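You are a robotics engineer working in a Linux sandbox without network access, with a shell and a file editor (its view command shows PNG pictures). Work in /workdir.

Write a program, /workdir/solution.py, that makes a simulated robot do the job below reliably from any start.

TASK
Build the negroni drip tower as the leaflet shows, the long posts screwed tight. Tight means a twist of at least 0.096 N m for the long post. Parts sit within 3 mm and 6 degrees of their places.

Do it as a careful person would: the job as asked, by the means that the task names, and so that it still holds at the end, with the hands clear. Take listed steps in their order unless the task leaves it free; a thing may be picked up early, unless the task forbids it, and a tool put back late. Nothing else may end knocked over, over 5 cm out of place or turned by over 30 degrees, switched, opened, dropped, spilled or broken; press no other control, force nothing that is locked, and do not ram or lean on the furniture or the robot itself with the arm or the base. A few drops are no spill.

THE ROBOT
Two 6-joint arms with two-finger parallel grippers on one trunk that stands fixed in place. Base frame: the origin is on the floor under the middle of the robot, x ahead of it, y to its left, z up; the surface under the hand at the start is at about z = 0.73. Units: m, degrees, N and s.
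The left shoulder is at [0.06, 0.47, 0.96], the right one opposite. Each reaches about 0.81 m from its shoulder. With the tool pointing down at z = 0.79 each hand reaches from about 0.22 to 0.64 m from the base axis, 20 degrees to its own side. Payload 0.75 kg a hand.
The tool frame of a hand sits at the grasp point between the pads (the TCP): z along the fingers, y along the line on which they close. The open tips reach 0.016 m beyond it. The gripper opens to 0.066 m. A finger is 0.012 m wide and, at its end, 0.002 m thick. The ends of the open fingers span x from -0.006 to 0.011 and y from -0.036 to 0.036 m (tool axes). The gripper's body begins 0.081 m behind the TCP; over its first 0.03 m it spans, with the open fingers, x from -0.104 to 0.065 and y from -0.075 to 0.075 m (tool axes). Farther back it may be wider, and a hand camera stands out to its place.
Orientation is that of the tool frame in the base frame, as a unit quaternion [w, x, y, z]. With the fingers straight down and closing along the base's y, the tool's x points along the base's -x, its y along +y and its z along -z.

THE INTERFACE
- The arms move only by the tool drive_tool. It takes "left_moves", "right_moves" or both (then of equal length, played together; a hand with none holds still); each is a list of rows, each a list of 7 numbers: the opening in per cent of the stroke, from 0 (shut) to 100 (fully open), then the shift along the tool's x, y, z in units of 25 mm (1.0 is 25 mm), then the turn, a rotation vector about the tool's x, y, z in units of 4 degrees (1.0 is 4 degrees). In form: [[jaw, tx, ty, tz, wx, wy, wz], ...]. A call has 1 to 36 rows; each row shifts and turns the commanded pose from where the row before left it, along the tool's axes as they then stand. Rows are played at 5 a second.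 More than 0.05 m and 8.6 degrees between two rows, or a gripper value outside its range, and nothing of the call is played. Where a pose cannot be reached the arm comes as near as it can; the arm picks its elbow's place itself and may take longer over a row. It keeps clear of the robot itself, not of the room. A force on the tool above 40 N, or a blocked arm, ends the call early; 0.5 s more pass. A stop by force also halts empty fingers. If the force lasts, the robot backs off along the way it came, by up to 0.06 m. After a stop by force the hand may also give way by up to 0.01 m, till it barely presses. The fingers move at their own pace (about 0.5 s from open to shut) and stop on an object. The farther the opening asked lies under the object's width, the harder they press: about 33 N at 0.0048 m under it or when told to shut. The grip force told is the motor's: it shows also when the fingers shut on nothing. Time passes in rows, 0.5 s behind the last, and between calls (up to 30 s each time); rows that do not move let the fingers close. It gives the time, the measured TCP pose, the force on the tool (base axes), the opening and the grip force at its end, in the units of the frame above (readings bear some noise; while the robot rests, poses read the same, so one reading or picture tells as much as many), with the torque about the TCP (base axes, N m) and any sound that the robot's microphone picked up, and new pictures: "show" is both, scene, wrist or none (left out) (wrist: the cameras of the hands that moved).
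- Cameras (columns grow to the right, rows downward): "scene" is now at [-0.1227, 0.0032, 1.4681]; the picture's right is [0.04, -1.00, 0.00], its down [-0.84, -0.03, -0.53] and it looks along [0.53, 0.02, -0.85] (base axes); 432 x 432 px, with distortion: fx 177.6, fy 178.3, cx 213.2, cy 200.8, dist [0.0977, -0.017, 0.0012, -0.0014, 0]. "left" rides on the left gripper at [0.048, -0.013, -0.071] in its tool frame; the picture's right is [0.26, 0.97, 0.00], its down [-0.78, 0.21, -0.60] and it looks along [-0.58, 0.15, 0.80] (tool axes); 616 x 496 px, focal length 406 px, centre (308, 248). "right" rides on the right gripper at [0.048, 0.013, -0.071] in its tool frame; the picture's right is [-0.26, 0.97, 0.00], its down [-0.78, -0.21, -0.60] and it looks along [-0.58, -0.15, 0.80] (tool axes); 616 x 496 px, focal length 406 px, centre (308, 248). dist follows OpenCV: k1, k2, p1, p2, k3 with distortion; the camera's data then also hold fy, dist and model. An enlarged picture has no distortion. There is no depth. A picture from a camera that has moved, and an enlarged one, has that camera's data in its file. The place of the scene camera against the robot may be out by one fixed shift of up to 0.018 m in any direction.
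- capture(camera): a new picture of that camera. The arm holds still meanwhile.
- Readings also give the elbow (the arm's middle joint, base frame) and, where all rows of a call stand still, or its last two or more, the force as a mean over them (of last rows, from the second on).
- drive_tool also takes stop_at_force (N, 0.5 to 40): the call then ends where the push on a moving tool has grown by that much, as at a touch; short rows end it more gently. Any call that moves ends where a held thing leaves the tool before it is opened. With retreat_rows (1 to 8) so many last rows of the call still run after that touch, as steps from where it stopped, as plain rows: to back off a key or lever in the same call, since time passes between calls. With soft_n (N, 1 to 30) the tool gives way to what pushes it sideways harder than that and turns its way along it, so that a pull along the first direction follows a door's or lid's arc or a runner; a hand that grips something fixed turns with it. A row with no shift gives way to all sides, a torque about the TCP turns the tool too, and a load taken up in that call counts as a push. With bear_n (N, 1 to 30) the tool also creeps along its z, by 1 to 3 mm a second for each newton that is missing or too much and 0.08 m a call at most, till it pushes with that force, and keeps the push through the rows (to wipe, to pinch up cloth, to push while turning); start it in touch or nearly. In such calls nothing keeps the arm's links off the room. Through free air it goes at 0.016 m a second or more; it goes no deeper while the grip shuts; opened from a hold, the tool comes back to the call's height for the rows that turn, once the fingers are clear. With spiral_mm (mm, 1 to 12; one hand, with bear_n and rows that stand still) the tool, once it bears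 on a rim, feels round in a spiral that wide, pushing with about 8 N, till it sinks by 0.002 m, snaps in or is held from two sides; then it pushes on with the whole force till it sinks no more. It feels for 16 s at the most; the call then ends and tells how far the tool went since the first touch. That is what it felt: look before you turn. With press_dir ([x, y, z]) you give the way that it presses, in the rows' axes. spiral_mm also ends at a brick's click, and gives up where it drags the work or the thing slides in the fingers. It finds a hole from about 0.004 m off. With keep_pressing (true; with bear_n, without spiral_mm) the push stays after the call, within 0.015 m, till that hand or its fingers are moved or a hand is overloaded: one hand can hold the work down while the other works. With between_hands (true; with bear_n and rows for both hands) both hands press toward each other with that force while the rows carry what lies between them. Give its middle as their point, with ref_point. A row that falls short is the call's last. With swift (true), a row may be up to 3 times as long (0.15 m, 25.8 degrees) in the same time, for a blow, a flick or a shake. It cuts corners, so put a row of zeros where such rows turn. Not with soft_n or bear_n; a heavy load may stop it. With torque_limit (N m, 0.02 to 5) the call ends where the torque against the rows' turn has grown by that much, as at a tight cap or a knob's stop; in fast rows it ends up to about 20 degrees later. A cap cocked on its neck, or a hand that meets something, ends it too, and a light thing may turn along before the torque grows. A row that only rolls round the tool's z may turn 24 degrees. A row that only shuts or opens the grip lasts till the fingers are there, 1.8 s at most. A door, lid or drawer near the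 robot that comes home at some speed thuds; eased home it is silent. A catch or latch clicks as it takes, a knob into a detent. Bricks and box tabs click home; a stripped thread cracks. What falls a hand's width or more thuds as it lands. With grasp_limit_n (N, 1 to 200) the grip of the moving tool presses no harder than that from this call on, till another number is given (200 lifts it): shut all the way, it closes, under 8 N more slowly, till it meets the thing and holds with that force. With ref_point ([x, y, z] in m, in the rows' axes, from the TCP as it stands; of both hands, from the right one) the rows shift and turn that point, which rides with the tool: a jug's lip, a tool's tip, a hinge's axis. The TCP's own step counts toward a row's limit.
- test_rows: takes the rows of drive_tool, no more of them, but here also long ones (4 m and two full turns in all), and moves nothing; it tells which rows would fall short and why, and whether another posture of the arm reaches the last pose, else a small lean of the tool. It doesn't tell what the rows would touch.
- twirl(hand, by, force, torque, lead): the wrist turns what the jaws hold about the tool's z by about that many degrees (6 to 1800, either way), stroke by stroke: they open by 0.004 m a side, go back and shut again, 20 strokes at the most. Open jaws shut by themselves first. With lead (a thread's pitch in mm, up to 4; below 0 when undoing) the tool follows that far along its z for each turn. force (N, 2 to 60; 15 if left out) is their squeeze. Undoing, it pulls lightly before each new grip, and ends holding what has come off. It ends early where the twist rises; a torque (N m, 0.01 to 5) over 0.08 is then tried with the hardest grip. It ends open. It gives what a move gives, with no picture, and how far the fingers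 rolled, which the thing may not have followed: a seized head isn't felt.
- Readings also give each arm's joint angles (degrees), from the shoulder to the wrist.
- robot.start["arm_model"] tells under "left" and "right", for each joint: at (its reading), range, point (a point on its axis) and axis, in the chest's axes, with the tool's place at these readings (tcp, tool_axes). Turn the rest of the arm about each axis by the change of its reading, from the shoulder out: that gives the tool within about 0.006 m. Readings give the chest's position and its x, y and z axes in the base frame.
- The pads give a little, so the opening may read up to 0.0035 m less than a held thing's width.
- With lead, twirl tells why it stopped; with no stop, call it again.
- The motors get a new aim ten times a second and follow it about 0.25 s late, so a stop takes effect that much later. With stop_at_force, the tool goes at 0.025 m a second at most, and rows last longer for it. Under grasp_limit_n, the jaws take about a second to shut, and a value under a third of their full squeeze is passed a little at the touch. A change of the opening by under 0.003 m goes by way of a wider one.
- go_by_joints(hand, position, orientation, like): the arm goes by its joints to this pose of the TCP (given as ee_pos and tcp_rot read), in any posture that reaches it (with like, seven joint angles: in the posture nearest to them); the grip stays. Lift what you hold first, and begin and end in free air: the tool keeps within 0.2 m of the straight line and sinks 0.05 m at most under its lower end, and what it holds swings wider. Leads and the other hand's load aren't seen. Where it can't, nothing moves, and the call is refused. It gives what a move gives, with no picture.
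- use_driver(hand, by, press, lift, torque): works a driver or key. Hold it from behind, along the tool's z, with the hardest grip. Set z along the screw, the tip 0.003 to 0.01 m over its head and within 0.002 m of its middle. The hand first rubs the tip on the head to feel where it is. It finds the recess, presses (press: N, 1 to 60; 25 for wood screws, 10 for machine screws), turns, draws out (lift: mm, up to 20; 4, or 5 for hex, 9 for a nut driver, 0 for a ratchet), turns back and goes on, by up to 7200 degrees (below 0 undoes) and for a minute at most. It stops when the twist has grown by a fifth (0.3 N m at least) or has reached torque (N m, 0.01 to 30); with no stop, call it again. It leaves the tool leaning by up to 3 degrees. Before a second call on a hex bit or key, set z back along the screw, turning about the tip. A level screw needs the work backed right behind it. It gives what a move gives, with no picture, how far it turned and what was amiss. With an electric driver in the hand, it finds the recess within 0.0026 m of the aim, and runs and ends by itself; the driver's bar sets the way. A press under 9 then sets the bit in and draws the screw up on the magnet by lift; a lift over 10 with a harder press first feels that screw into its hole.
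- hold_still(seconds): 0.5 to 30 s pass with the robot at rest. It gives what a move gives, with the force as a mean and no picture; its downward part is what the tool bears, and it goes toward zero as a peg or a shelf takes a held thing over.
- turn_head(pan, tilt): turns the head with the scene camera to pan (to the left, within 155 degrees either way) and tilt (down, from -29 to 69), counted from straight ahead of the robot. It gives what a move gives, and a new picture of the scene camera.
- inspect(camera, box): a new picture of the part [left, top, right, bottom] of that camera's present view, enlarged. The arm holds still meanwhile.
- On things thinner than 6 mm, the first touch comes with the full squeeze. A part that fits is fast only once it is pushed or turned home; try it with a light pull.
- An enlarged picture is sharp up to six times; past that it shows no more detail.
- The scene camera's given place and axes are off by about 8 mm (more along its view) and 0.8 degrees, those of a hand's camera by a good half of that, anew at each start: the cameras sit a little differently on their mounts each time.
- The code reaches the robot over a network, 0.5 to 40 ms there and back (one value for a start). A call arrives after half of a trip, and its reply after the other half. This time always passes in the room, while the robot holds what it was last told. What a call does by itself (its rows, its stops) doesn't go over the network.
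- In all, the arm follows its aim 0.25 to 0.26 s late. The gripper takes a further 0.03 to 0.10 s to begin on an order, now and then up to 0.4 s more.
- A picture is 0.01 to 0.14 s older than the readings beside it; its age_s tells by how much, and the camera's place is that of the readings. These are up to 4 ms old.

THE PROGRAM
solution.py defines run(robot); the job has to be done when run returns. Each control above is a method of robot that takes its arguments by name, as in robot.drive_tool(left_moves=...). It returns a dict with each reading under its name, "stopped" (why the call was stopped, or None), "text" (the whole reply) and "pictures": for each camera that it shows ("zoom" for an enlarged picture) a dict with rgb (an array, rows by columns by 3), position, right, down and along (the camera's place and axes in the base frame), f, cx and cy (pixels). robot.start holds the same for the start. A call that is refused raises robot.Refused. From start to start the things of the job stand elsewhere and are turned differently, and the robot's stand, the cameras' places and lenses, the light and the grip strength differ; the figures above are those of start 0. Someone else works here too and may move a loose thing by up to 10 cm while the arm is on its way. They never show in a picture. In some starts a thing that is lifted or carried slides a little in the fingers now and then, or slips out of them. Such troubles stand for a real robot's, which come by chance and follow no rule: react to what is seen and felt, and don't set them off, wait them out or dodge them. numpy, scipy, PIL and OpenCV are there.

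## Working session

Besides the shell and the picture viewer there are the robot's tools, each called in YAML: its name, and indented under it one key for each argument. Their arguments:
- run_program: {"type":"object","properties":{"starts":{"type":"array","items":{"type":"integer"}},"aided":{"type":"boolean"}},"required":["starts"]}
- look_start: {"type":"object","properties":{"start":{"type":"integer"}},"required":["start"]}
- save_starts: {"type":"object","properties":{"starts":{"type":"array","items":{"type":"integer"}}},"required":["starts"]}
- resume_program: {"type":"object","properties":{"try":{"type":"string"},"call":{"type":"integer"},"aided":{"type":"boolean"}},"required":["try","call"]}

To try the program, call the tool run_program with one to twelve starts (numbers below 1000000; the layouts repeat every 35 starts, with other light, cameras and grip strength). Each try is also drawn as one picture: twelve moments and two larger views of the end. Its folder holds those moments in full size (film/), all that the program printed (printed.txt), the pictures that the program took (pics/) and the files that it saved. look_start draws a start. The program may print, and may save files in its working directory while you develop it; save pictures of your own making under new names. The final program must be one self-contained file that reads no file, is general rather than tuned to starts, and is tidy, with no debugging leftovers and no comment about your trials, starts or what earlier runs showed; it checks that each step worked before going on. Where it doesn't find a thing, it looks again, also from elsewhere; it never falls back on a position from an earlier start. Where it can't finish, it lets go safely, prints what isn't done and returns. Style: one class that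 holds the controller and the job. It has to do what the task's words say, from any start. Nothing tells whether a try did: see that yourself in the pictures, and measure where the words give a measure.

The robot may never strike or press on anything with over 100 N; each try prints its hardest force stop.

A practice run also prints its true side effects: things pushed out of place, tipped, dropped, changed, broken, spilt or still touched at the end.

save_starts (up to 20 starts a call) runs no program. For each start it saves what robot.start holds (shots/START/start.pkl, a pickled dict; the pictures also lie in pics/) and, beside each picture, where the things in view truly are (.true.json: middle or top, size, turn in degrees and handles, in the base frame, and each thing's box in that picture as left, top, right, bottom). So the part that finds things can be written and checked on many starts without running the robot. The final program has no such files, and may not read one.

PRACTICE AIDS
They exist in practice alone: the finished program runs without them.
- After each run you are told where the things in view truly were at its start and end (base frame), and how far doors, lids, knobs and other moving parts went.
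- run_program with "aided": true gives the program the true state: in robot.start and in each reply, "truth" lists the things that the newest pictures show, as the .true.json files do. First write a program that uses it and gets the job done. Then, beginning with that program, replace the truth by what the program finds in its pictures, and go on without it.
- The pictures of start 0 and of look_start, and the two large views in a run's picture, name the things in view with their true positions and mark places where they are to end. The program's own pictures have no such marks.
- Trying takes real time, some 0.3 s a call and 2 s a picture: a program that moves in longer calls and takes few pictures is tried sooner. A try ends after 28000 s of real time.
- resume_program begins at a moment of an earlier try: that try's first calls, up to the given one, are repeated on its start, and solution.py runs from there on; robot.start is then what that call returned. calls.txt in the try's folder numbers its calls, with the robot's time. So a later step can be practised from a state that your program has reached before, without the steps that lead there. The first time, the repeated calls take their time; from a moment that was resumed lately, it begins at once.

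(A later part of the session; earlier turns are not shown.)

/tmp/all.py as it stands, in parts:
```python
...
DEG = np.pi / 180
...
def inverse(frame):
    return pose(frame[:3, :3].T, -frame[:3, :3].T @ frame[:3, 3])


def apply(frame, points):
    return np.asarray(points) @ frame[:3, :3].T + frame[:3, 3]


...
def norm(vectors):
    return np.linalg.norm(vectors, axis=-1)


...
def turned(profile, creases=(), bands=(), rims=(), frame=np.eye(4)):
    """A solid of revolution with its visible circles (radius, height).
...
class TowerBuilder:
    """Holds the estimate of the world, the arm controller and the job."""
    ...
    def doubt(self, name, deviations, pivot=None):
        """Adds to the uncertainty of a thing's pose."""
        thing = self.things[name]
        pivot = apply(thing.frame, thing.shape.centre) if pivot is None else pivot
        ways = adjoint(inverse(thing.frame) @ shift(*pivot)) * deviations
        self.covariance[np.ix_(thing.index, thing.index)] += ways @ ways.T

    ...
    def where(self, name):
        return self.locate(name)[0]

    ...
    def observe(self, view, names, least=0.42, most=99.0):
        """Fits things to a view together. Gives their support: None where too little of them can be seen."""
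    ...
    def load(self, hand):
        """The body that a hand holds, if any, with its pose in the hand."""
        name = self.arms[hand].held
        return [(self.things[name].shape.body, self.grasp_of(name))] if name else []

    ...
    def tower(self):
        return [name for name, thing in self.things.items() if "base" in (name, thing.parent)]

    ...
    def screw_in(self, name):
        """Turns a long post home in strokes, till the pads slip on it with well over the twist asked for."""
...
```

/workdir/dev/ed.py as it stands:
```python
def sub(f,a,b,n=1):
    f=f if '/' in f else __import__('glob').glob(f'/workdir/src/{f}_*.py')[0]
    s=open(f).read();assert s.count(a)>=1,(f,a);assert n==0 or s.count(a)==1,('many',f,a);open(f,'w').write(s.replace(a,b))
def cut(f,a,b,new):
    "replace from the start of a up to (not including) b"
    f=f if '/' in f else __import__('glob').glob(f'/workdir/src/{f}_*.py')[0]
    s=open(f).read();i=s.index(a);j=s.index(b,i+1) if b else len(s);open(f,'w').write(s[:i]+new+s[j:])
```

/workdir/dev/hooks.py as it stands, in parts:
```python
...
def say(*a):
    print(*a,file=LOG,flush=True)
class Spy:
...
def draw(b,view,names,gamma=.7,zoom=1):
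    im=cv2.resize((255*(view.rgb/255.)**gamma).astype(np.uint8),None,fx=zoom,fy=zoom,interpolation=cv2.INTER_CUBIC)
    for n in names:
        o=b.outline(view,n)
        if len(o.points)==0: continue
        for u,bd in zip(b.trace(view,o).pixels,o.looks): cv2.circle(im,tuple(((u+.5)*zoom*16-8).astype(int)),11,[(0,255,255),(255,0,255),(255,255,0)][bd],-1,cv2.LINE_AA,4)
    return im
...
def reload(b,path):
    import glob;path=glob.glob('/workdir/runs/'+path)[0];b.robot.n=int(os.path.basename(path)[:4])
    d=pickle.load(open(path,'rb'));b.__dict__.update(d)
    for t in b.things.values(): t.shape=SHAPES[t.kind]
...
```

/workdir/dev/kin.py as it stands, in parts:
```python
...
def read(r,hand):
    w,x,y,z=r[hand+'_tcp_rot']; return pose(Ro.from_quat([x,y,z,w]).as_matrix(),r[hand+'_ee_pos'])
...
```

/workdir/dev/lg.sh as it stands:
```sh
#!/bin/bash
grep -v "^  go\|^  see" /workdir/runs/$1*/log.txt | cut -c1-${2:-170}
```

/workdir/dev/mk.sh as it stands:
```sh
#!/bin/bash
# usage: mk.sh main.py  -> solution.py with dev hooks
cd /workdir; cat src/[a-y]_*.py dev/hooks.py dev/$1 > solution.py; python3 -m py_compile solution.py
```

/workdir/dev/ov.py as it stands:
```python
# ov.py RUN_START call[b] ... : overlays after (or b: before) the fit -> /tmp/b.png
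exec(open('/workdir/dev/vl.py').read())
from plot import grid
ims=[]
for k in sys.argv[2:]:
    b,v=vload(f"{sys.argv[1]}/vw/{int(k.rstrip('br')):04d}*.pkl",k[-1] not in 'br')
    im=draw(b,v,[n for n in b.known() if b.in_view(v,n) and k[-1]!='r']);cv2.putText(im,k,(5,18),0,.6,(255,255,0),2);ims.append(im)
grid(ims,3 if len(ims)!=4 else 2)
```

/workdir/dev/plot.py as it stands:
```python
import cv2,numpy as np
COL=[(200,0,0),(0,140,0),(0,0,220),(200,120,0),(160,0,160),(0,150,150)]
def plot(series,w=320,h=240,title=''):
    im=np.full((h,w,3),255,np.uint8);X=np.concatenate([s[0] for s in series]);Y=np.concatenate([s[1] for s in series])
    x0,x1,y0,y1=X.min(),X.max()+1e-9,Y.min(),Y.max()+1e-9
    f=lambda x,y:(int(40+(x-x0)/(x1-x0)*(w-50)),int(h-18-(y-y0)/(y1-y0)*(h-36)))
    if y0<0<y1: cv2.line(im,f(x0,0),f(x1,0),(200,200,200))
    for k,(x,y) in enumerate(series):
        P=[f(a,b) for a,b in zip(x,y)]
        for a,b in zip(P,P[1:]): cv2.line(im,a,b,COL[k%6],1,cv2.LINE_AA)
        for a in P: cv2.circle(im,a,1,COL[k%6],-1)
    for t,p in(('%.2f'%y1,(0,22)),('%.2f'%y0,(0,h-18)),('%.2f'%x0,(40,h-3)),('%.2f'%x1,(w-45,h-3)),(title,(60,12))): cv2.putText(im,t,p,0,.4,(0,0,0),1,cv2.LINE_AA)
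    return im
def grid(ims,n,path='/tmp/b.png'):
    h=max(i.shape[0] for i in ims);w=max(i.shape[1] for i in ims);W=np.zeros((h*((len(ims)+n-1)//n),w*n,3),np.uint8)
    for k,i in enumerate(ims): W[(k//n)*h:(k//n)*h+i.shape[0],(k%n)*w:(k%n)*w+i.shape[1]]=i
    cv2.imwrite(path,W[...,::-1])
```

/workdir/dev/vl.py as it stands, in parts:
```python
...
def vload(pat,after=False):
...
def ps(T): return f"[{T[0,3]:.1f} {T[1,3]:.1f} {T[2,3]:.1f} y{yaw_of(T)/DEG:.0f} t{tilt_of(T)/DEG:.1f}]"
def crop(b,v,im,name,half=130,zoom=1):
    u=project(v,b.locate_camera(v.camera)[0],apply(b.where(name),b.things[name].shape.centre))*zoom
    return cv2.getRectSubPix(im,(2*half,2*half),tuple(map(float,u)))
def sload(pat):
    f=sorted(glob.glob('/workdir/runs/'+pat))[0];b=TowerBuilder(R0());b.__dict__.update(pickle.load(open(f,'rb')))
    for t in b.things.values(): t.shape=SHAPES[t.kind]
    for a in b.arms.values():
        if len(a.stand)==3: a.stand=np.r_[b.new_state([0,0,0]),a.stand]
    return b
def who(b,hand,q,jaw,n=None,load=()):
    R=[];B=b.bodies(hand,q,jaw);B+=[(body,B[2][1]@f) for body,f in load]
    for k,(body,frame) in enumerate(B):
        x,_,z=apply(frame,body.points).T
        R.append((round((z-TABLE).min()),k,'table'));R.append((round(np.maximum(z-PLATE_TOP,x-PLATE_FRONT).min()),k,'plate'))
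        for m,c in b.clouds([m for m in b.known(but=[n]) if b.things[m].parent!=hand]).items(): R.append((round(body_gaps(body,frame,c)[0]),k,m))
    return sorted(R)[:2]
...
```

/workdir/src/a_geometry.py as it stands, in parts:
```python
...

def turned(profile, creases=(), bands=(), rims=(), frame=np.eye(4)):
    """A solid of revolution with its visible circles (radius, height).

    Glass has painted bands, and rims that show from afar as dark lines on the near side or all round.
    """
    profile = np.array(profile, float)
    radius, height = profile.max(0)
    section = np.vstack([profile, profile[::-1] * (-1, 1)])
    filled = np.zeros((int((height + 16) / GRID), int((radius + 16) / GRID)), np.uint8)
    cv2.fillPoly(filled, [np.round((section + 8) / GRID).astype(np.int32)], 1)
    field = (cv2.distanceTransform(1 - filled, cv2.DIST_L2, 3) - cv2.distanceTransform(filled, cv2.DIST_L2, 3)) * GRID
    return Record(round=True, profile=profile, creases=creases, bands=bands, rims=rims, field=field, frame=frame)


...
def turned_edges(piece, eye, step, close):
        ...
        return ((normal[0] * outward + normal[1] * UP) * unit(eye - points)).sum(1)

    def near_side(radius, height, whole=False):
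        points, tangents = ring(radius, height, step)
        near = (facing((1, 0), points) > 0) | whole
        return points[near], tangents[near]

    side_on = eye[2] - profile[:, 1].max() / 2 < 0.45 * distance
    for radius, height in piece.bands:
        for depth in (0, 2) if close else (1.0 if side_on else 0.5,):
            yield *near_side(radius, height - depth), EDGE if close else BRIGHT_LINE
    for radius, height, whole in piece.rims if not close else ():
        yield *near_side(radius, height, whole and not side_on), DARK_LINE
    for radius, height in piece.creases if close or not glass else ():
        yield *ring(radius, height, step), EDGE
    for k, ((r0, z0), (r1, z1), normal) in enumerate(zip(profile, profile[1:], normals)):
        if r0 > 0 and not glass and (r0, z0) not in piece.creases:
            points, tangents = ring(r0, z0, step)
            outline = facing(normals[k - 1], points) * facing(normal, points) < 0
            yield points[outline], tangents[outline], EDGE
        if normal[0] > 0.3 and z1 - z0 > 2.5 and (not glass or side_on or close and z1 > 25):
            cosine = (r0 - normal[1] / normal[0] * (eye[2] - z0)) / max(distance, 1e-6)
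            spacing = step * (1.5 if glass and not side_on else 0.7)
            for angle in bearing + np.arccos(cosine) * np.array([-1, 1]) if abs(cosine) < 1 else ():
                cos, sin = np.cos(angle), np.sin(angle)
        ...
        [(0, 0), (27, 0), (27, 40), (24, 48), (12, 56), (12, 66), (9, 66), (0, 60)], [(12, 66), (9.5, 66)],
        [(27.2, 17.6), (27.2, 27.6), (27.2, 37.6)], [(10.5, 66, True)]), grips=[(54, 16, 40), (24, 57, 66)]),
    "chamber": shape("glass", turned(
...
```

View /tmp/b.png

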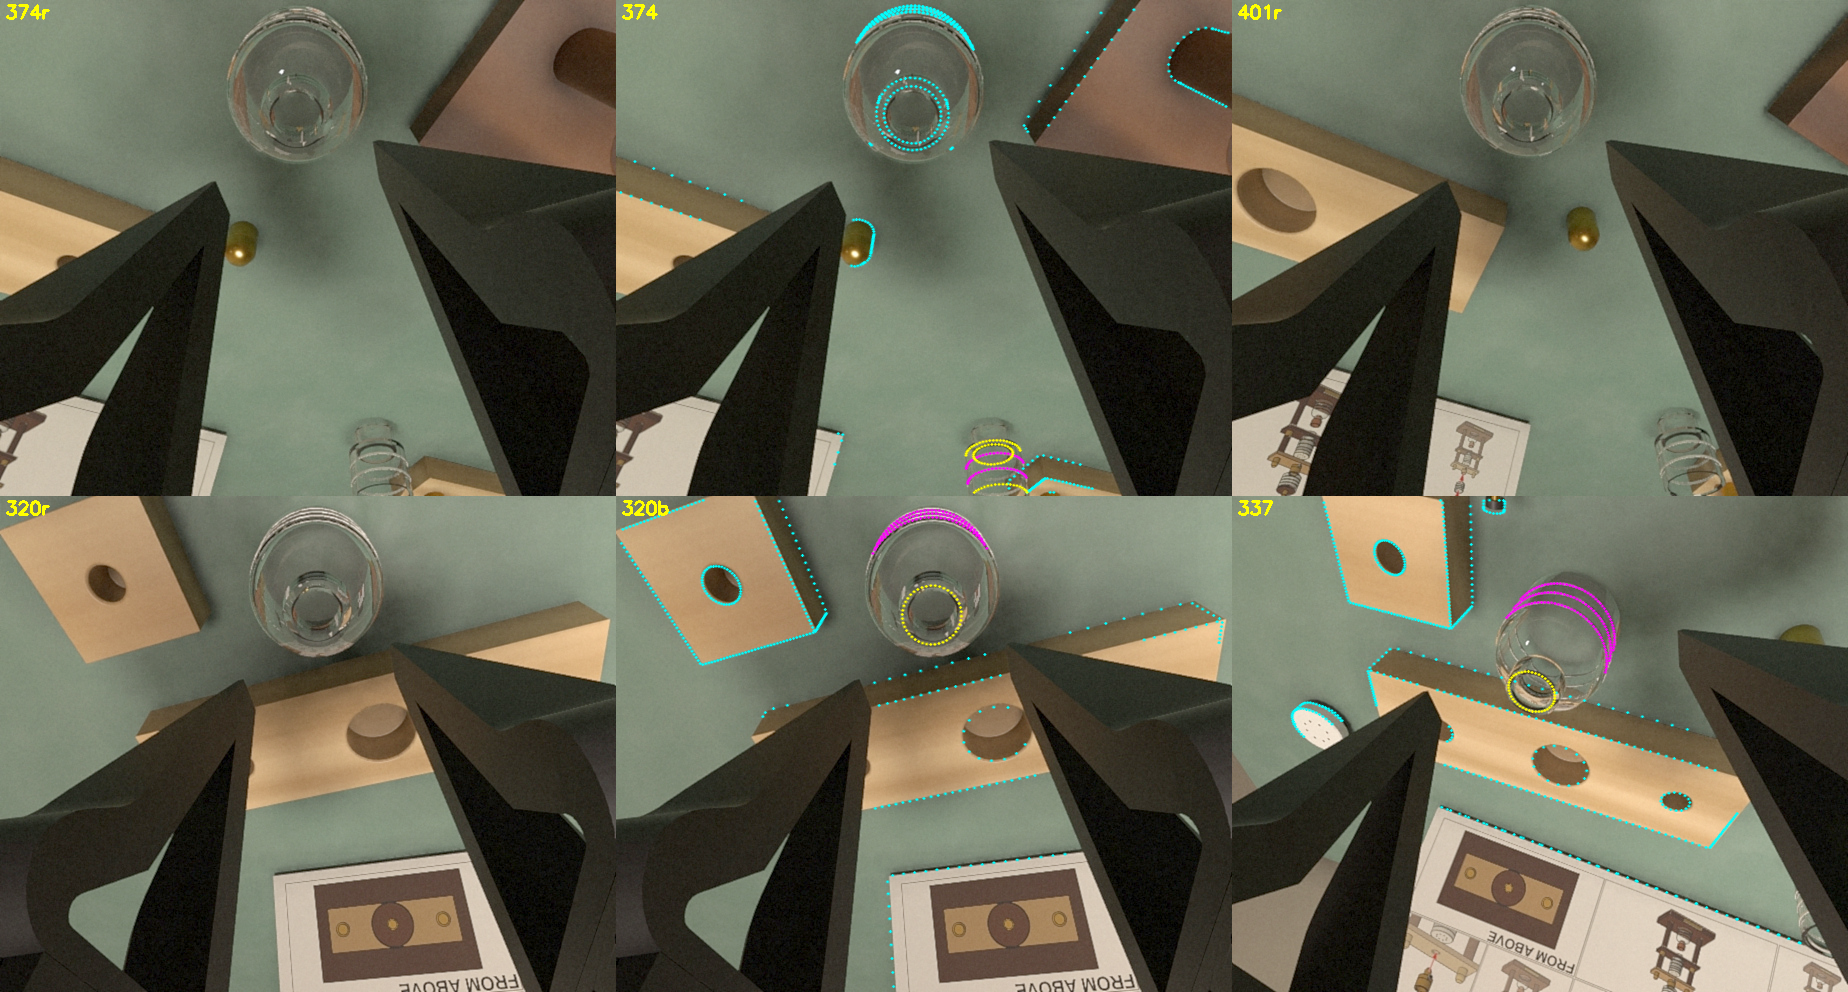

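```bash
cd /workdir && cat > /tmp/q.py <<'E'
exec(open('/workdir/dev/vl.py').read())
ims=[]
for pat in ('030_start1/vw/0374*','030_start1/vw/0401*','030_start4/vw/0320*','030_start4/vw/0337*','030_start1/vw/0399*','024_start2/vw/0351*','024_start2/vw/0399*','024_start2/vw/0330*'):
    b,v=vload(pat);T=b.where('flask');b.doubt('flask',[0,0,0,1.5,1.5,0]);s=b.observe(v,['flask'],least=0)['flask'];print(pat,s,(b.where('flask')-T)[:3,3])
    ims.append(crop(b,v,draw(b,v,['flask'],zoom=2),'flask',200,2))
grid(ims,4)
E
export OMP_NUM_THREADS=1; python3 /tmp/q.py; cat > /tmp/e.py <<'E'
exec(open('/workdir/dev/ed.py').read())
sub('a','def turned(profile, creases=(), bands=(), rims=(), frame=np.eye(4)):','def turned(profile, creases=(), bands=(), rims=(), shoulder=(), frame=np.eye(4)):')
sub('a','''    Glass has painted bands, and rims that show from afar as dark lines on the near side or all round.
''','''    Glass has painted bands, rims that show from afar as dark lines on the near side or all round,
    and perhaps a shoulder whose contour shows from above.
''')
sub('a','bands=bands, rims=rims, field=field, frame=frame)','bands=bands, rims=rims, shoulder=shoulder,\n                  field=field, frame=frame)')
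sub('a','''    for radius, height in piece.bands:
''','''    end_on = distance - profile[:, 0].max() < 0.24 * (eye[2] - 30)
    for radius, height in () if end_on and piece.shoulder else piece.bands:
''')
sub('a','if r0 > 0 and not glass and (r0, z0) not in piece.creases:','if r0 > 0 and not glass and (r0, z0) not in piece.creases or end_on and (r0, z0) in piece.shoulder:')
sub('a','[(10.5, 66, True)]), grips=','[(10.5, 66, True)], [(27, 0), (27, 40), (24, 48)]),\n        grips=')
E
python3 /tmp/e.py;  python3 /tmp/q.py
```

```text
030_start1/vw/0374* 0.5457317073170732 [-0.86 -0.53 -0.01]
030_start1/vw/0401* 0.29577464788732394 [-0.92 -0.28 -0.02]
030_start4/vw/0320* 0.32432432432432434 [-0.59  0.57 -0.  ]
030_start4/vw/0337* 0.44565217391304346 [-0.06  0.5  -0.  ]
030_start1/vw/0399* 0.45454545454545453 [0.35 0.62 0.  ]
024_start2/vw/0351* 0.7844036697247706 [-0.17 -0.26 -0.05]
024_start2/vw/0399* 0.7771084337349398 [-0.29  1.92  0.46]
024_start2/vw/0330* 0.12614678899082568 [ 1.03 -1.03  0.04]
030_start1/vw/0374* 0.5843621399176955 [0.16 0.09 0.  ]
030_start1/vw/0401* 0.5526315789473685 [-0.73 -0.51 -0.  ]
030_start4/vw/0320* 0.5099337748344371 [ 0.3   0.95 -0.03]
030_start4/vw/0337* 0.44565217391304346 [-0.06  0.5  -0.  ]
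030_start1/vw/0399* 0.45454545454545453 [0.35 0.62 0.  ]
024_start2/vw/0351* 0.7844036697247706 [-0.17 -0.26 -0.05]
024_start2/vw/0399* 0.7771084337349398 [-0.29  1.92  0.46]
024_start2/vw/0330* 0.12614678899082568 [ 1.03 -1.03  0.04]
```

View /tmp/b.png

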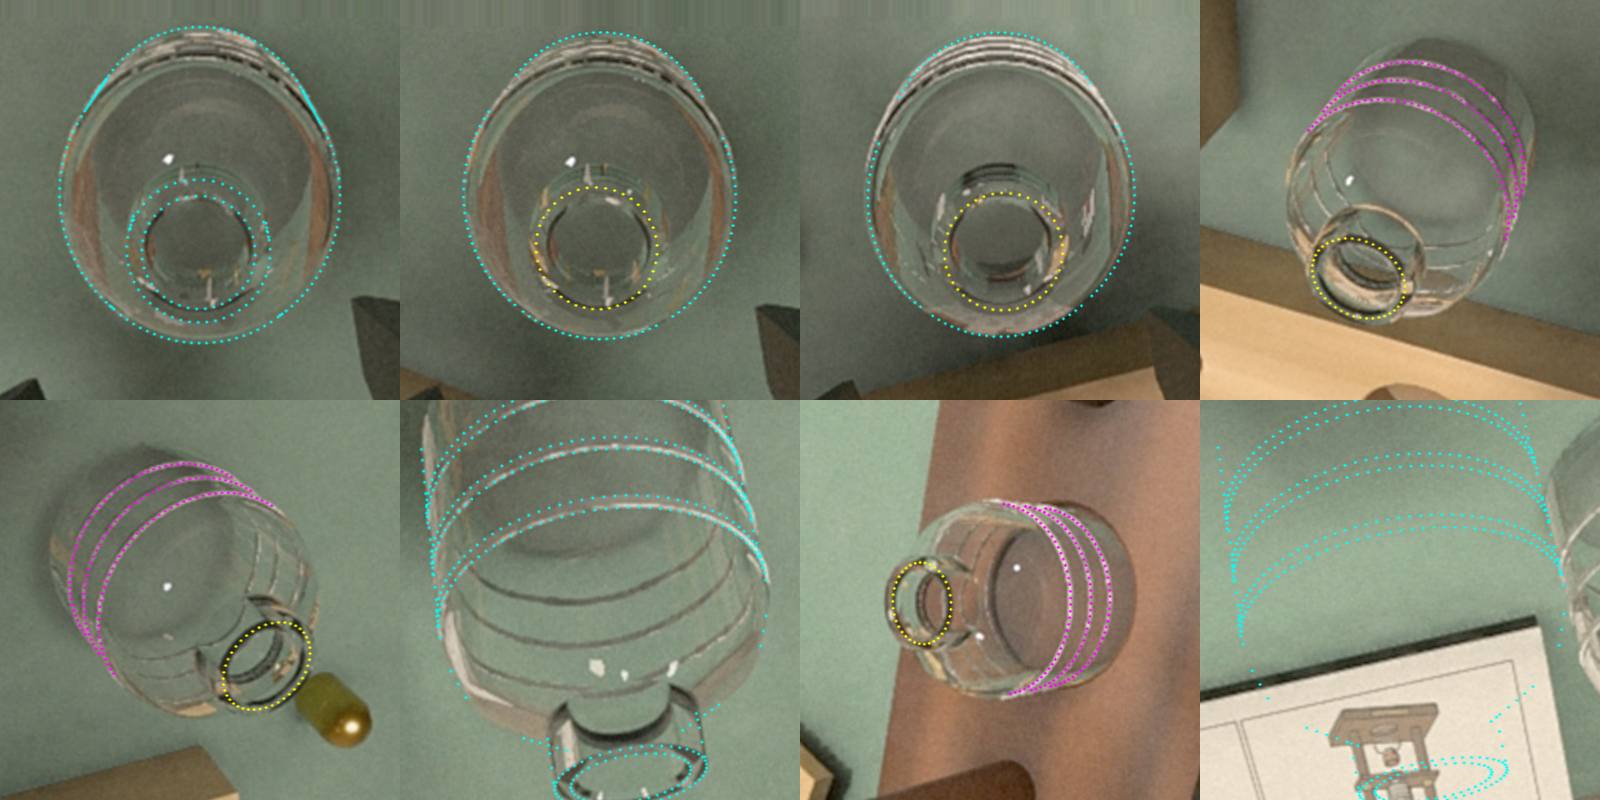

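```bash
cd /workdir && dev/lg.sh 030_start2 200 | sed -n "/install\['flask/,\$p" | grep -v "off \[\|^scene\|^OFF\|^w" | head -70
```

```text
install['flask'] call 327 t=688.8 cpu=78
  held right tilt 30 gap 23.0 cost 2
  lower 351 flask -0.3
  seat 354 flask [321 -24 783] err[5 4 0] t0/0
install['funnel'] call 354 t=743.3 cpu=80
  held right tilt 0 gap 29.2 cost 0
  lower 371 funnel -0.5
  seat 374 funnel [321 -24 816] err[5 3 0] t0/0
install['dark shelf'] call 374 t=784.0 cpu=82
  held left tilt 10 gap 52.9 cost 1
  lower 400 dark shelf 0.3
  seat 403 dark shelf [322 -23 873] err[6 5 0] t0/0 dyaw-0.4
install['chamber'] call 403 t=841.8 cpu=84
  held right tilt 0 gap 46.7 cost 0
  lower 424 chamber 0.4
  seat 427 chamber [322 -24 885] err[ 6  4 -1] t0/0
install['basket'] call 427 t=894.0 cpu=88
  held left tilt 10 gap 46.0 cost 1
  lower 451 basket -1.0
  seat 454 basket [322 -24 905] err[6 4 0] t0/0
install['spreader'] call 454 t=948.4 cpu=90
relocate['reservoir'] call 454 t=948.4 cpu=90
  held right tilt 0 gap 52.9 cost 0
  lower 471 reservoir -1.3
  held right tilt 0 gap 45.3 cost 2
  CALL 485 drive_tool | stopped in row 31 (right hand): the held thing left the tool; the commanded pose is now the measured one | right joints allow a turn about the tool's z of: [170.0, -170.0] | st
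!! call 485 install['spreader'] Failure the right arm was stopped: stopped in row 31 (right hand): the held thing left the tool; the commanded pose is now the measured one ['install', 'place', 'hover'
  find_all 501 missing []
  ex 503 spreader [443 -75 738] err[ 140  -14 -162] t180/71 LOST
  find_all 503 missing ['spreader']
scan[] call 503 t=1033.1 cpu=95
  find_all 506 missing ['spreader']
  find_all 508 missing ['spreader']
  find_all 510 missing ['spreader']
  find_all 514 missing ['spreader']
  find_all 517 missing ['spreader']
  find_all 519 missing ['spreader']
  find_all 522 missing ['spreader']
  find_all 524 missing ['spreader']
  find_all 526 missing ['spreader']
  find_all 528 missing ['spreader']
  find_all 532 missing ['spreader']
  find_all 536 missing ['spreader']
  find_all 539 missing ['spreader']
  find_all 541 missing ['spreader']
  find_all 544 missing ['spreader']
  find_all 546 missing ['spreader']
  find_all 549 missing ['spreader']
  find_all 552 missing ['spreader']
!! call 552 work[] Failure not found: spreader ['work', 'survey']
  find_all 567 missing []
  ex 570 spreader [443 -75 738] err[ 140  -14 -162] t180/71 LOST
  find_all 570 missing ['spreader']
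scan[] call 570 t=1237.2 cpu=110
  find_all 574 missing ['spreader']
  find_all 577 missing ['spreader']
  find_all 581 missing ['spreader']
  find_all 585 missing ['spreader']
  find_all 588 missing ['spreader']
  find_all 590 missing ['spreader']
  find_all 593 missing ['spreader']
  find_all 595 missing ['spreader']
  find_all 598 missing ['spreader']
  find_all 600 missing ['spreader']
  find_all 604 missing ['spreader']
  find_all 607 missing ['spreader']
  find_all 610 missing ['spreader']
  find_all 612 missing ['spreader']
  find_all 615 missing ['spreader']
  find_all 617 missing ['spreader']
```

```bash
cd /workdir && grep -n -A3 -B14 "CALL 485" runs/030_start2/log.txt | cut -c1-420 | grep -v leaflet; export OMP_NUM_THREADS=1;  python3 dev/ov.py 030_start2 483 && python3 -c "
import cv2,numpy as np
a=cv2.imread('/tmp/b.png')[:,:616];t=cv2.imread('runs/030_start2/tower.png');t=cv2.resize((255*(t/255.)**.7).astype(np.uint8),(700,700));a=cv2.resize(a,(869,700))
cv2.imwrite('/tmp/b.png',np.hstack([a,t]))"
```

```text
575-  go 473 r 8 q [ 28  25 101   4  55  -3] err [-0.57 -1.42 -4.63] 0.50 F [-0.4  0.7 -5.5] gap 66.0
576-  see 474 right reservoir:0.78/0.4
578-  go 475 r 14 q [ 11  24 108   3  49 -20] err [-0.36  0.32 -0.83] 0.33 F [1.4 0.9 3.8] gap 62.1
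579-  see 476 right spreader:0.83/0.5
581-  go 477 r 3 q [ 11  26 109   3  45 -20] err [ 1.01  0.25 -1.44] 0.18 F [1.8 1.  2.8] gap 62.1
582-  go 478 r 5 q [ 11  31 110   3  40 -20] err [-0.1  -1.07 -0.17] 0.39 F [2.4 1.1 4.1] gap 62.1
583-  go 479 r 1 q [ 11  31 110   3  40 -20] err [ 0.91 -1.68 -0.65] 0.24 F [ 5.3  1.7 -1.2] gap 62.1
584-  go 480 r 1 q [ 11  31 110   3  40 -20] err [-0.58 -0.68 -0.95] 0.43 F [ 4.9  0.9 -2.1] gap 62.1
585-  go 481 r 1 q [ 11  31 110   3  40 -20] err [1.32 0.22 0.95] 0.20 F [-3.5 -0.6 -1.6] gap 62.1
586-  go 483 r 6 q [ 11  26 109   4  46 -20] err [-2.42 -0.08 -3.14] 0.37 F [-0.6  0.3 -6.4] gap 45.3
587-  held right tilt 0 gap 45.3 cost 2
588-  see 484 right spreader:0.99/0.9
589:  CALL 485 drive_tool | stopped in row 31 (right hand): the held thing left the tool; the commanded pose is now the measured one | right joints allow a turn about the tool's z of: [170.0, -170.0] | stopped in row 31 (right hand): the held thing left the tool; the commanded pose is now the measured one
590-!! call 485 install['spreader'] Failure the right arm was stopped: stopped in row 31 (right hand): the held thing left the tool; the commanded pose is now the measured one ['install', 'place', 'hover', 'travel', 'follow', 'follow', 'drive', 'drive']
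591-withdraw[] call 485 t=1009.6 cpu=93
592-  go 490 r 38 q [ -5 -21 114   0  87   0] err [-3.55  0.92  0.82] 0.45 F [5.7 0.1 3.2] gap 12.0Traceback (most recent call last):
  File "/workdir/dev/ov.py", line 6, in <module>
    b,v=vload(f"{sys.argv[1]}/vw/{int(k.rstrip('br')):04d}*.pkl",k[-1] not in 'br')
        ~~~~~^^^^^^^^^^^^^^^^^^^^^^^^^^^^^^^^^^^^^^^^^^^^^^^^^^^^^^^^^^^^^^^^^^^^^^
  File "<string>", line 6, in vload
IndexError: list index out of range
```

```bash
cd /workdir && export OMP_NUM_THREADS=1;  python3 dev/ov.py 030_start2 484 && python3 -c "
import cv2,numpy as np
a=cv2.imread('/tmp/b.png')[:,:616];t=cv2.imread('runs/030_start2/tower.png');t=cv2.resize((255*(t/255.)**.7).astype(np.uint8),(700,700));a=cv2.resize(a,(869,700))
cv2.imwrite('/tmp/b.png',np.hstack([a,t]))"; sed -n '484,488p' runs/030_start2/calls.txt | cut -c1-200; cat > /tmp/q.py <<'E'
exec(open('/workdir/dev/vl.py').read())
b=sload('030_start2/st/0485_withdraw.pkl');a=b.arms['right']
print(ps(b.where('right')),ps(b.where('spreader')),ps(b.where('base')),a.gap,a.q/DEG,who(b,'right',a.q,45,None,b.load('right')))
E
python3 /tmp/q.py
```

```text
484 1002.5 s drive_tool
485 1009.6 s drive_tool
486 1010.6 s hold_still
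487 1011.4 s go_by_joints
488 1012.5 s drive_tool
[323.4 -60.5 1017.4 y-127 t179.6] [320.4 -64.4 993.0 y23 t1.1] [321.9 -23.9 729.7 y100 t0.1] 0.0 [56.06 23.83 64.65  4.26 91.39  1.86] [(69, 8, 'basket'), (79, 8, 'chamber')]
```

View /tmp/b.png

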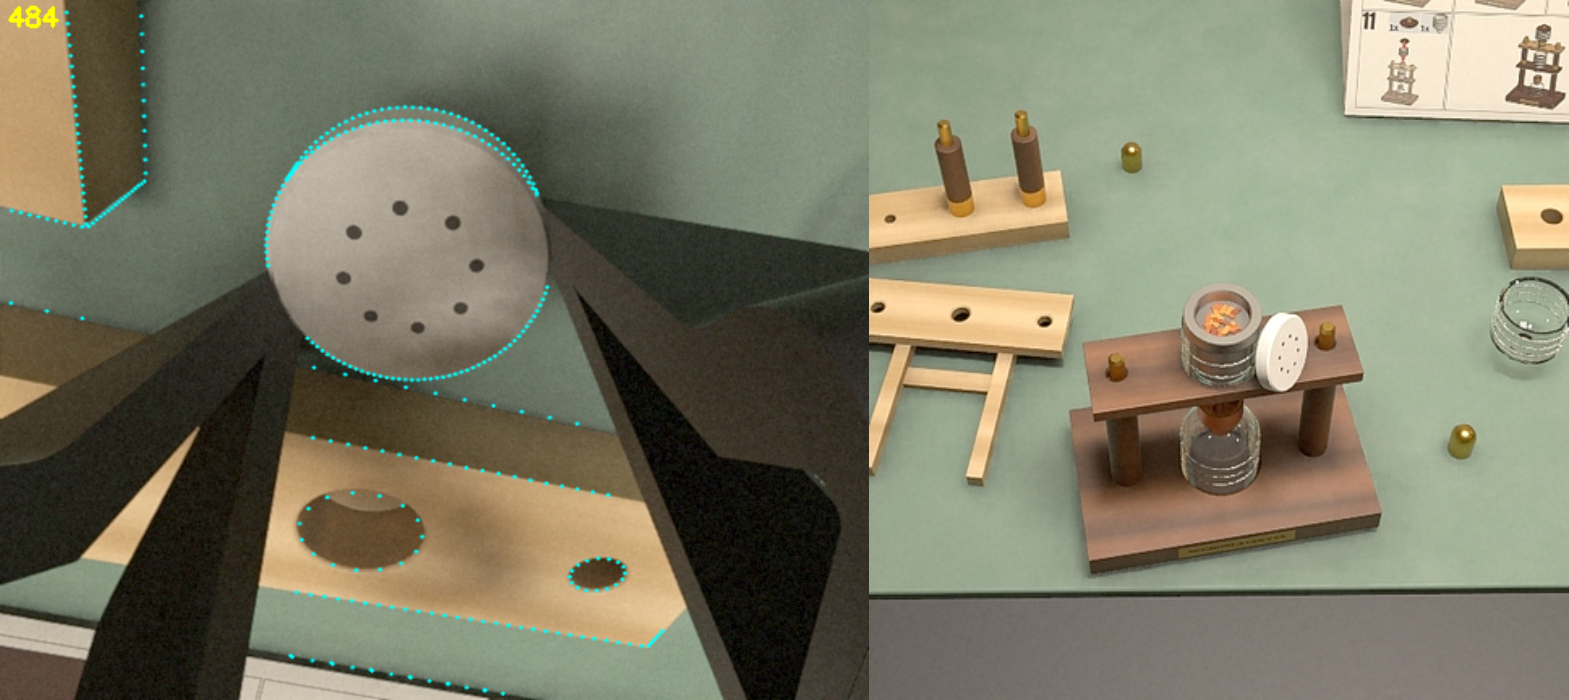

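```bash
cd /workdir && grep -B9 -A8 "!! call 603" runs/030_start5/log.txt | cut -c1-150 | grep -v "leaflet\|see.*scene"; dev/lg.sh 030_start5 | grep "ex.*spreader"; grep -B22 "CALL 270" runs/030_start5/log.txt | cut -c1-100|grep -v see; grep -B14 "CALL 368" runs/030_start6/log.txt | cut -c1-100|grep -v see;  grep -B14 "CALL 413" runs/030_start6/log.txt | cut -c1-100|grep -v see; dev/lg.sh 030_start6 | grep "twist\|screw"
```

```text
  see 595 right longpost2:0.88/0.2 darkshelf:0.89/0.3 chamber:0.31/0.3 basket:0.74/0.4
  seat 595 basket [311  26 906] err[ 2 -1  1] t0/0
install['spreader'] call 595 t=1127.5 cpu=120
  go 596 r 26 q [ 5 39 80  6 50 10] err [-0.67 -0.5   1.02] 0.22 F [1.6 0.4 2.3] gap 62.4
  see 597 right spreader:0.99/0.7
  go 598 r 3 q [ 5 42 80  6 48 10] err [-0.49  0.2  -0.59] 0.09 F [-8.2 -0.3  3.1] gap 62.4
  go 599 r 5 q [ 4 47 78  6 45 10] err [0.23 1.36 0.93] 0.10 F [-9.1 -0.9  3.6] gap 62.4
  go 600 r 1 q [ 4 47 78  6 45 10] err [-0.67  1.16 -1.36] 0.22 F [-3.5 -0.4  2.7] gap 62.4
  go 601 r 1 q [ 4 47 78  6 45 10] err [ 0.13 -0.24 -0.16] 0.54 F [-9.3 -1.1  2. ] gap 62.4
!! call 603 pick['spreader'] Failure the spreader is not where it was ['pick', 'grip', 'miss']
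withdraw[] call 603 t=1143.0 cpu=121
  go 607 r 33 q [ -5 -21 114   0  87   0] err [-0.25 -0.18  1.02] 0.69 F [ 6.8 -0.6  1.6] gap 65.7
work[] call 607 t=1153.3 cpu=121
  ex 52 spreader [ 602 -407  737] err[ 2 -2  0] t0/0
  ex 620 spreader [ 623 -489  738] err[ 2 -2  1] t0/0
  go 245 r 1 q [  57   29   86    8   63 -150] err [-1.45 -0.74 -2.9 ] 0.47 F [ 5.9  8.5 -2.4] gap 3
  go 246 r 1 q [  57   29   86    8   63 -150] err [-0.05  0.26 -0.  ] 0.21 F [ 0.2 -0.3 -4.9] gap 3
  go roll 45 twist 0.039 sq 19
  go roll 45 twist -0.037 sq 19
  go roll 45 twist -0.081 sq 19
  go roll 45 twist -0.020 sq 19
  go roll 45 twist -0.008 sq 20
  go roll 45 twist 0.063 sq 20
  go roll 31 twist 0.179 sq 20
  go roll 3 twist 0.169 sq 19
  go roll 3 twist 0.138 sq 19
  go roll 3 twist 0.100 sq 20
  go roll 3 twist 0.074 sq 19
  go roll 3 twist 0.024 sq 19
  go roll -316 twist 0.029 sq 0
  go 263 r 1 q [  57   29   86    8   63 -150] err [ 0.47  0.94 -1.2 ] 0.35 F [-0.3  0.9  2.7] gap 3
  go 264 r 1 q [  57   29   86    8   63 -150] err [-0.73 -0.96 -1.5 ] 0.36 F [ 3.1  5.7 -4.5] gap 3
  go 265 r 1 q [  57   29   86    8   63 -150] err [0.57 1.24 0.1 ] 0.49 F [ 1.   2.  -4.5] gap 37.8
  go roll 45 twist 0.022 sq 18
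  go roll 45 twist 0.085 sq 9
  go roll 45 twist 0.038 sq 26
  CALL 270 drive_tool | stopped in row 2 (right hand): the held thing left the tool; the commanded p
  go roll 2 twist 0.146 sq 16
  twist 0.124 [350.0 15.9 730.0 y90 t0.1]
  go roll -289 twist -0.001 sq 0
  go 357 l 1 q [ 55  32  83  -1  63 150] err [ 0.27 -0.26 -4.64] 0.15 F [-3.3  4.7  2.3] gap 38.0
  go 358 l 1 q [ 55  32  83  -1  63 150] err [ 0.07 -0.86 -2.63] 0.36 F [ 2.4 -2.  -4.6] gap 38.0
  go 359 l 1 q [ 55  32  83  -1  63 150] err [ 0.27 -1.06 -1.43] 0.54 F [ 1.  -1.4 -5.1] gap 38.0
  go roll 45 twist 0.111 sq 22
  go roll 3 twist 0.201 sq 22
  go roll 3 twist 0.161 sq 21
  go roll 3 twist -0.019 sq 21
  go roll 3 twist 0.093 sq 21
  go roll 3 twist 0.042 sq 20
  go roll 45 twist 0.040 sq 21
  CALL 368 drive_tool | stopped in row 2 (left hand): the held thing left the tool; the commanded po
  go roll 45 twist 0.128 sq 16
  go roll 3 twist 0.176 sq 16
  go roll 3 twist 0.134 sq 16
  go roll 3 twist 0.077 sq 16
  go roll 3 twist 0.117 sq 16
  go roll 3 twist 0.127 sq 16
  go roll 2 twist 0.154 sq 16
  go roll 2 twist 0.149 sq 16
  twist 0.126 [365.9 7.5 730.1 y81 t0.1]
  go roll -123 twist 0.010 sq 0
  go 409 l 1 q [ 53  36  75  -1  67 150] err [-0.64 -0.42 -0.  ] 0.21 F [ 0.5 -0.7 -4.9] gap 38.0
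  go roll 45 twist 0.053 sq 22
  go roll 45 twist 0.008 sq 28
  CALL 413 drive_tool | stopped in row 2 (left hand): the held thing left the tool; the commanded po
screw_in['long post 1'] call 173 t=483.1 cpu=83
  twist 0.128 [350.1 15.3 730.0 y91 t0.1]
  twist 0.156 [349.1 14.7 730.0 y90 t0.1]
screw_in['long post 2'] call 287 t=654.6 cpu=86
  twist 0.124 [350.0 15.9 730.0 y90 t0.1]
!! call 368 twist_post['left'] Failure the left arm was stopped: stopped in row 2 (left hand): the held thing left the tool; the commanded pose is now the measured one ['
screw_in['long post 2'] call 385 t=None cpu=96
  twist 0.126 [365.9 7.5 730.1 y81 t0.1]
!! call 413 twist_post['left'] Failure the left arm was stopped: stopped in row 2 (left hand): the held thing left the tool; the commanded pose is now the measured one ['
screw_in['long post 2'] call 430 t=None cpu=107
  twist 0.110 [382.2 5.1 730.0 y72 t0.0]
  twist 0.120 [382.0 5.0 730.1 y72 t0.1]
  twist 0.149 [381.8 5.2 730.1 y72 t0.1]
```

```bash
cd /workdir && ls runs/030_start6/st | grep screw; cat > dev/x14.py <<'E'
class X(Dev):
    def roll(s,hand,angle):
        r=TowerBuilder.roll(s,hand,angle);a=s.arms[hand]
        if not hasattr(s,'off'):
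            s.robot.capture(camera='scene');s.off=s.where('base')[:3,3]-[t for t in s.robot.truth if t['kind']=='base'][0]['c'];s.off[2]=0
        s.robot.inspect(camera='scene',box=[150,130,290,270])
        B=[t for t in s.robot.truth if t['kind']=='base'][0];T=s.where(hand)
        P=min([t for t in s.robot.truth if t['kind']=='long post'],key=lambda t:norm(t['c']+s.off-T[:3,3]))
        say('R %4.0f q %4.0f tw %6.3f sq %2.0f gap %4.1f'%(angle/DEG,a.q[5]/DEG,r,a.squeeze,a.gap),'F',a.force,'base',B['c'][:2],B['yaw'],'post',P['yaw'],P['c'][2],P['tilt'],'in tool',apply(inverse(T),P['c']+s.off+(0,0,40)).round(1),'old'*(P['n']<s.robot.n))
        return r
def run(robot):
    b=X(Spy(robot));reload(b,'030_start6/st/0287_screw_in.pkl')
    try: b.screw_in('long post 2')
    except Exception: say(traceback.format_exc()[-300:])
E
dev/mk.sh x14.py
```

```text
0173_screw_in.pkl
0287_screw_in.pkl
0385_screw_in.pkl
0430_screw_in.pkl
```

resume_program:
  try: "030_start6"
  call: 287
  aided: true

```text
start 6: the program ran to its end; ended at 801 s after 202 calls; force stops 0; side effects: none; picture: runs/031_start6/film.png
truly, at the start (base frame, m): tower base middle [0.532, 0.113, 0.743], turned -89.0 degrees; short post middle [0.685, 0.244, 0.801], turned -86.0 degrees; finial middle [0.334, 0.084, 0.743], turned -161.0 degrees; short post middle [0.689, 0.184, 0.801], turned -86.0 degrees; finial middle [0.376, 0.092, 0.743], turned -63.0 degrees; dark shelf middle [0.417, 0.368, 0.749], turned -58.0 degrees; pale shelf middle [0.502, 0.421, 0.749], turned -58.0 degrees; flask middle [0.639, 0.111, 0.763], turned 88.0 degrees; copper funnel middle [0.482, -0.198, 0.746], turned 155.0 degrees; infusion chamber middle [0.453, -0.102, 0.758], turned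 130.0 degrees; peel basket middle [0.403, -0.365, 0.748], turned -24.0 degrees; drip spreader middle [0.397, -0.183, 0.737], turned -56.0 degrees; drip valve middle [0.538, -0.4, 0.751], turned -16.0 degrees; reservoir middle [0.639, 0.006, 0.76], turned -3.0 degrees; reservoir lid middle [0.368, -0.001, 0.743], turned 138.0 degrees; long post middle [0.676, 0.363, 0.815], turned 94.0 degrees
truly, at the end (base frame, m): tower base middle [0.363, 0.033, 0.743], turned -89.0 degrees; short post middle [0.685, 0.244, 0.801], turned -86.0 degrees; finial middle [0.394, 0.233, 0.743], turned -131.0 degrees; short post middle [0.689, 0.184, 0.801], turned -86.0 degrees; dark shelf middle [0.417, 0.368, 0.749], turned -58.0 degrees; pale shelf middle [0.502, 0.421, 0.749], turned -58.0 degrees; flask middle [0.639, 0.111, 0.763], turned 88.0 degrees; copper funnel middle [0.482, -0.198, 0.746], turned 155.0 degrees; infusion chamber middle [0.453, -0.102, 0.758], turned 130.0 degrees; peel basket middle [0.403, -0.365, 0.748], turned -24.0 degrees; drip spreader middle [0.397, -0.183, 0.737], turned -56.0 degrees; drip valve middle [0.538, -0.4, 0.751], turned -16.0 degrees; reservoir middle [0.639, 0.006, 0.76], turned -3.0 degrees; reservoir lid middle [0.466, -0.437, 0.743], turned 138.0 degrees; long post middle [0.365, -0.033, 0.819], turned 23.0 degrees; long post middle [0.362, 0.099, 0.819], turned 44.0 degrees
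```

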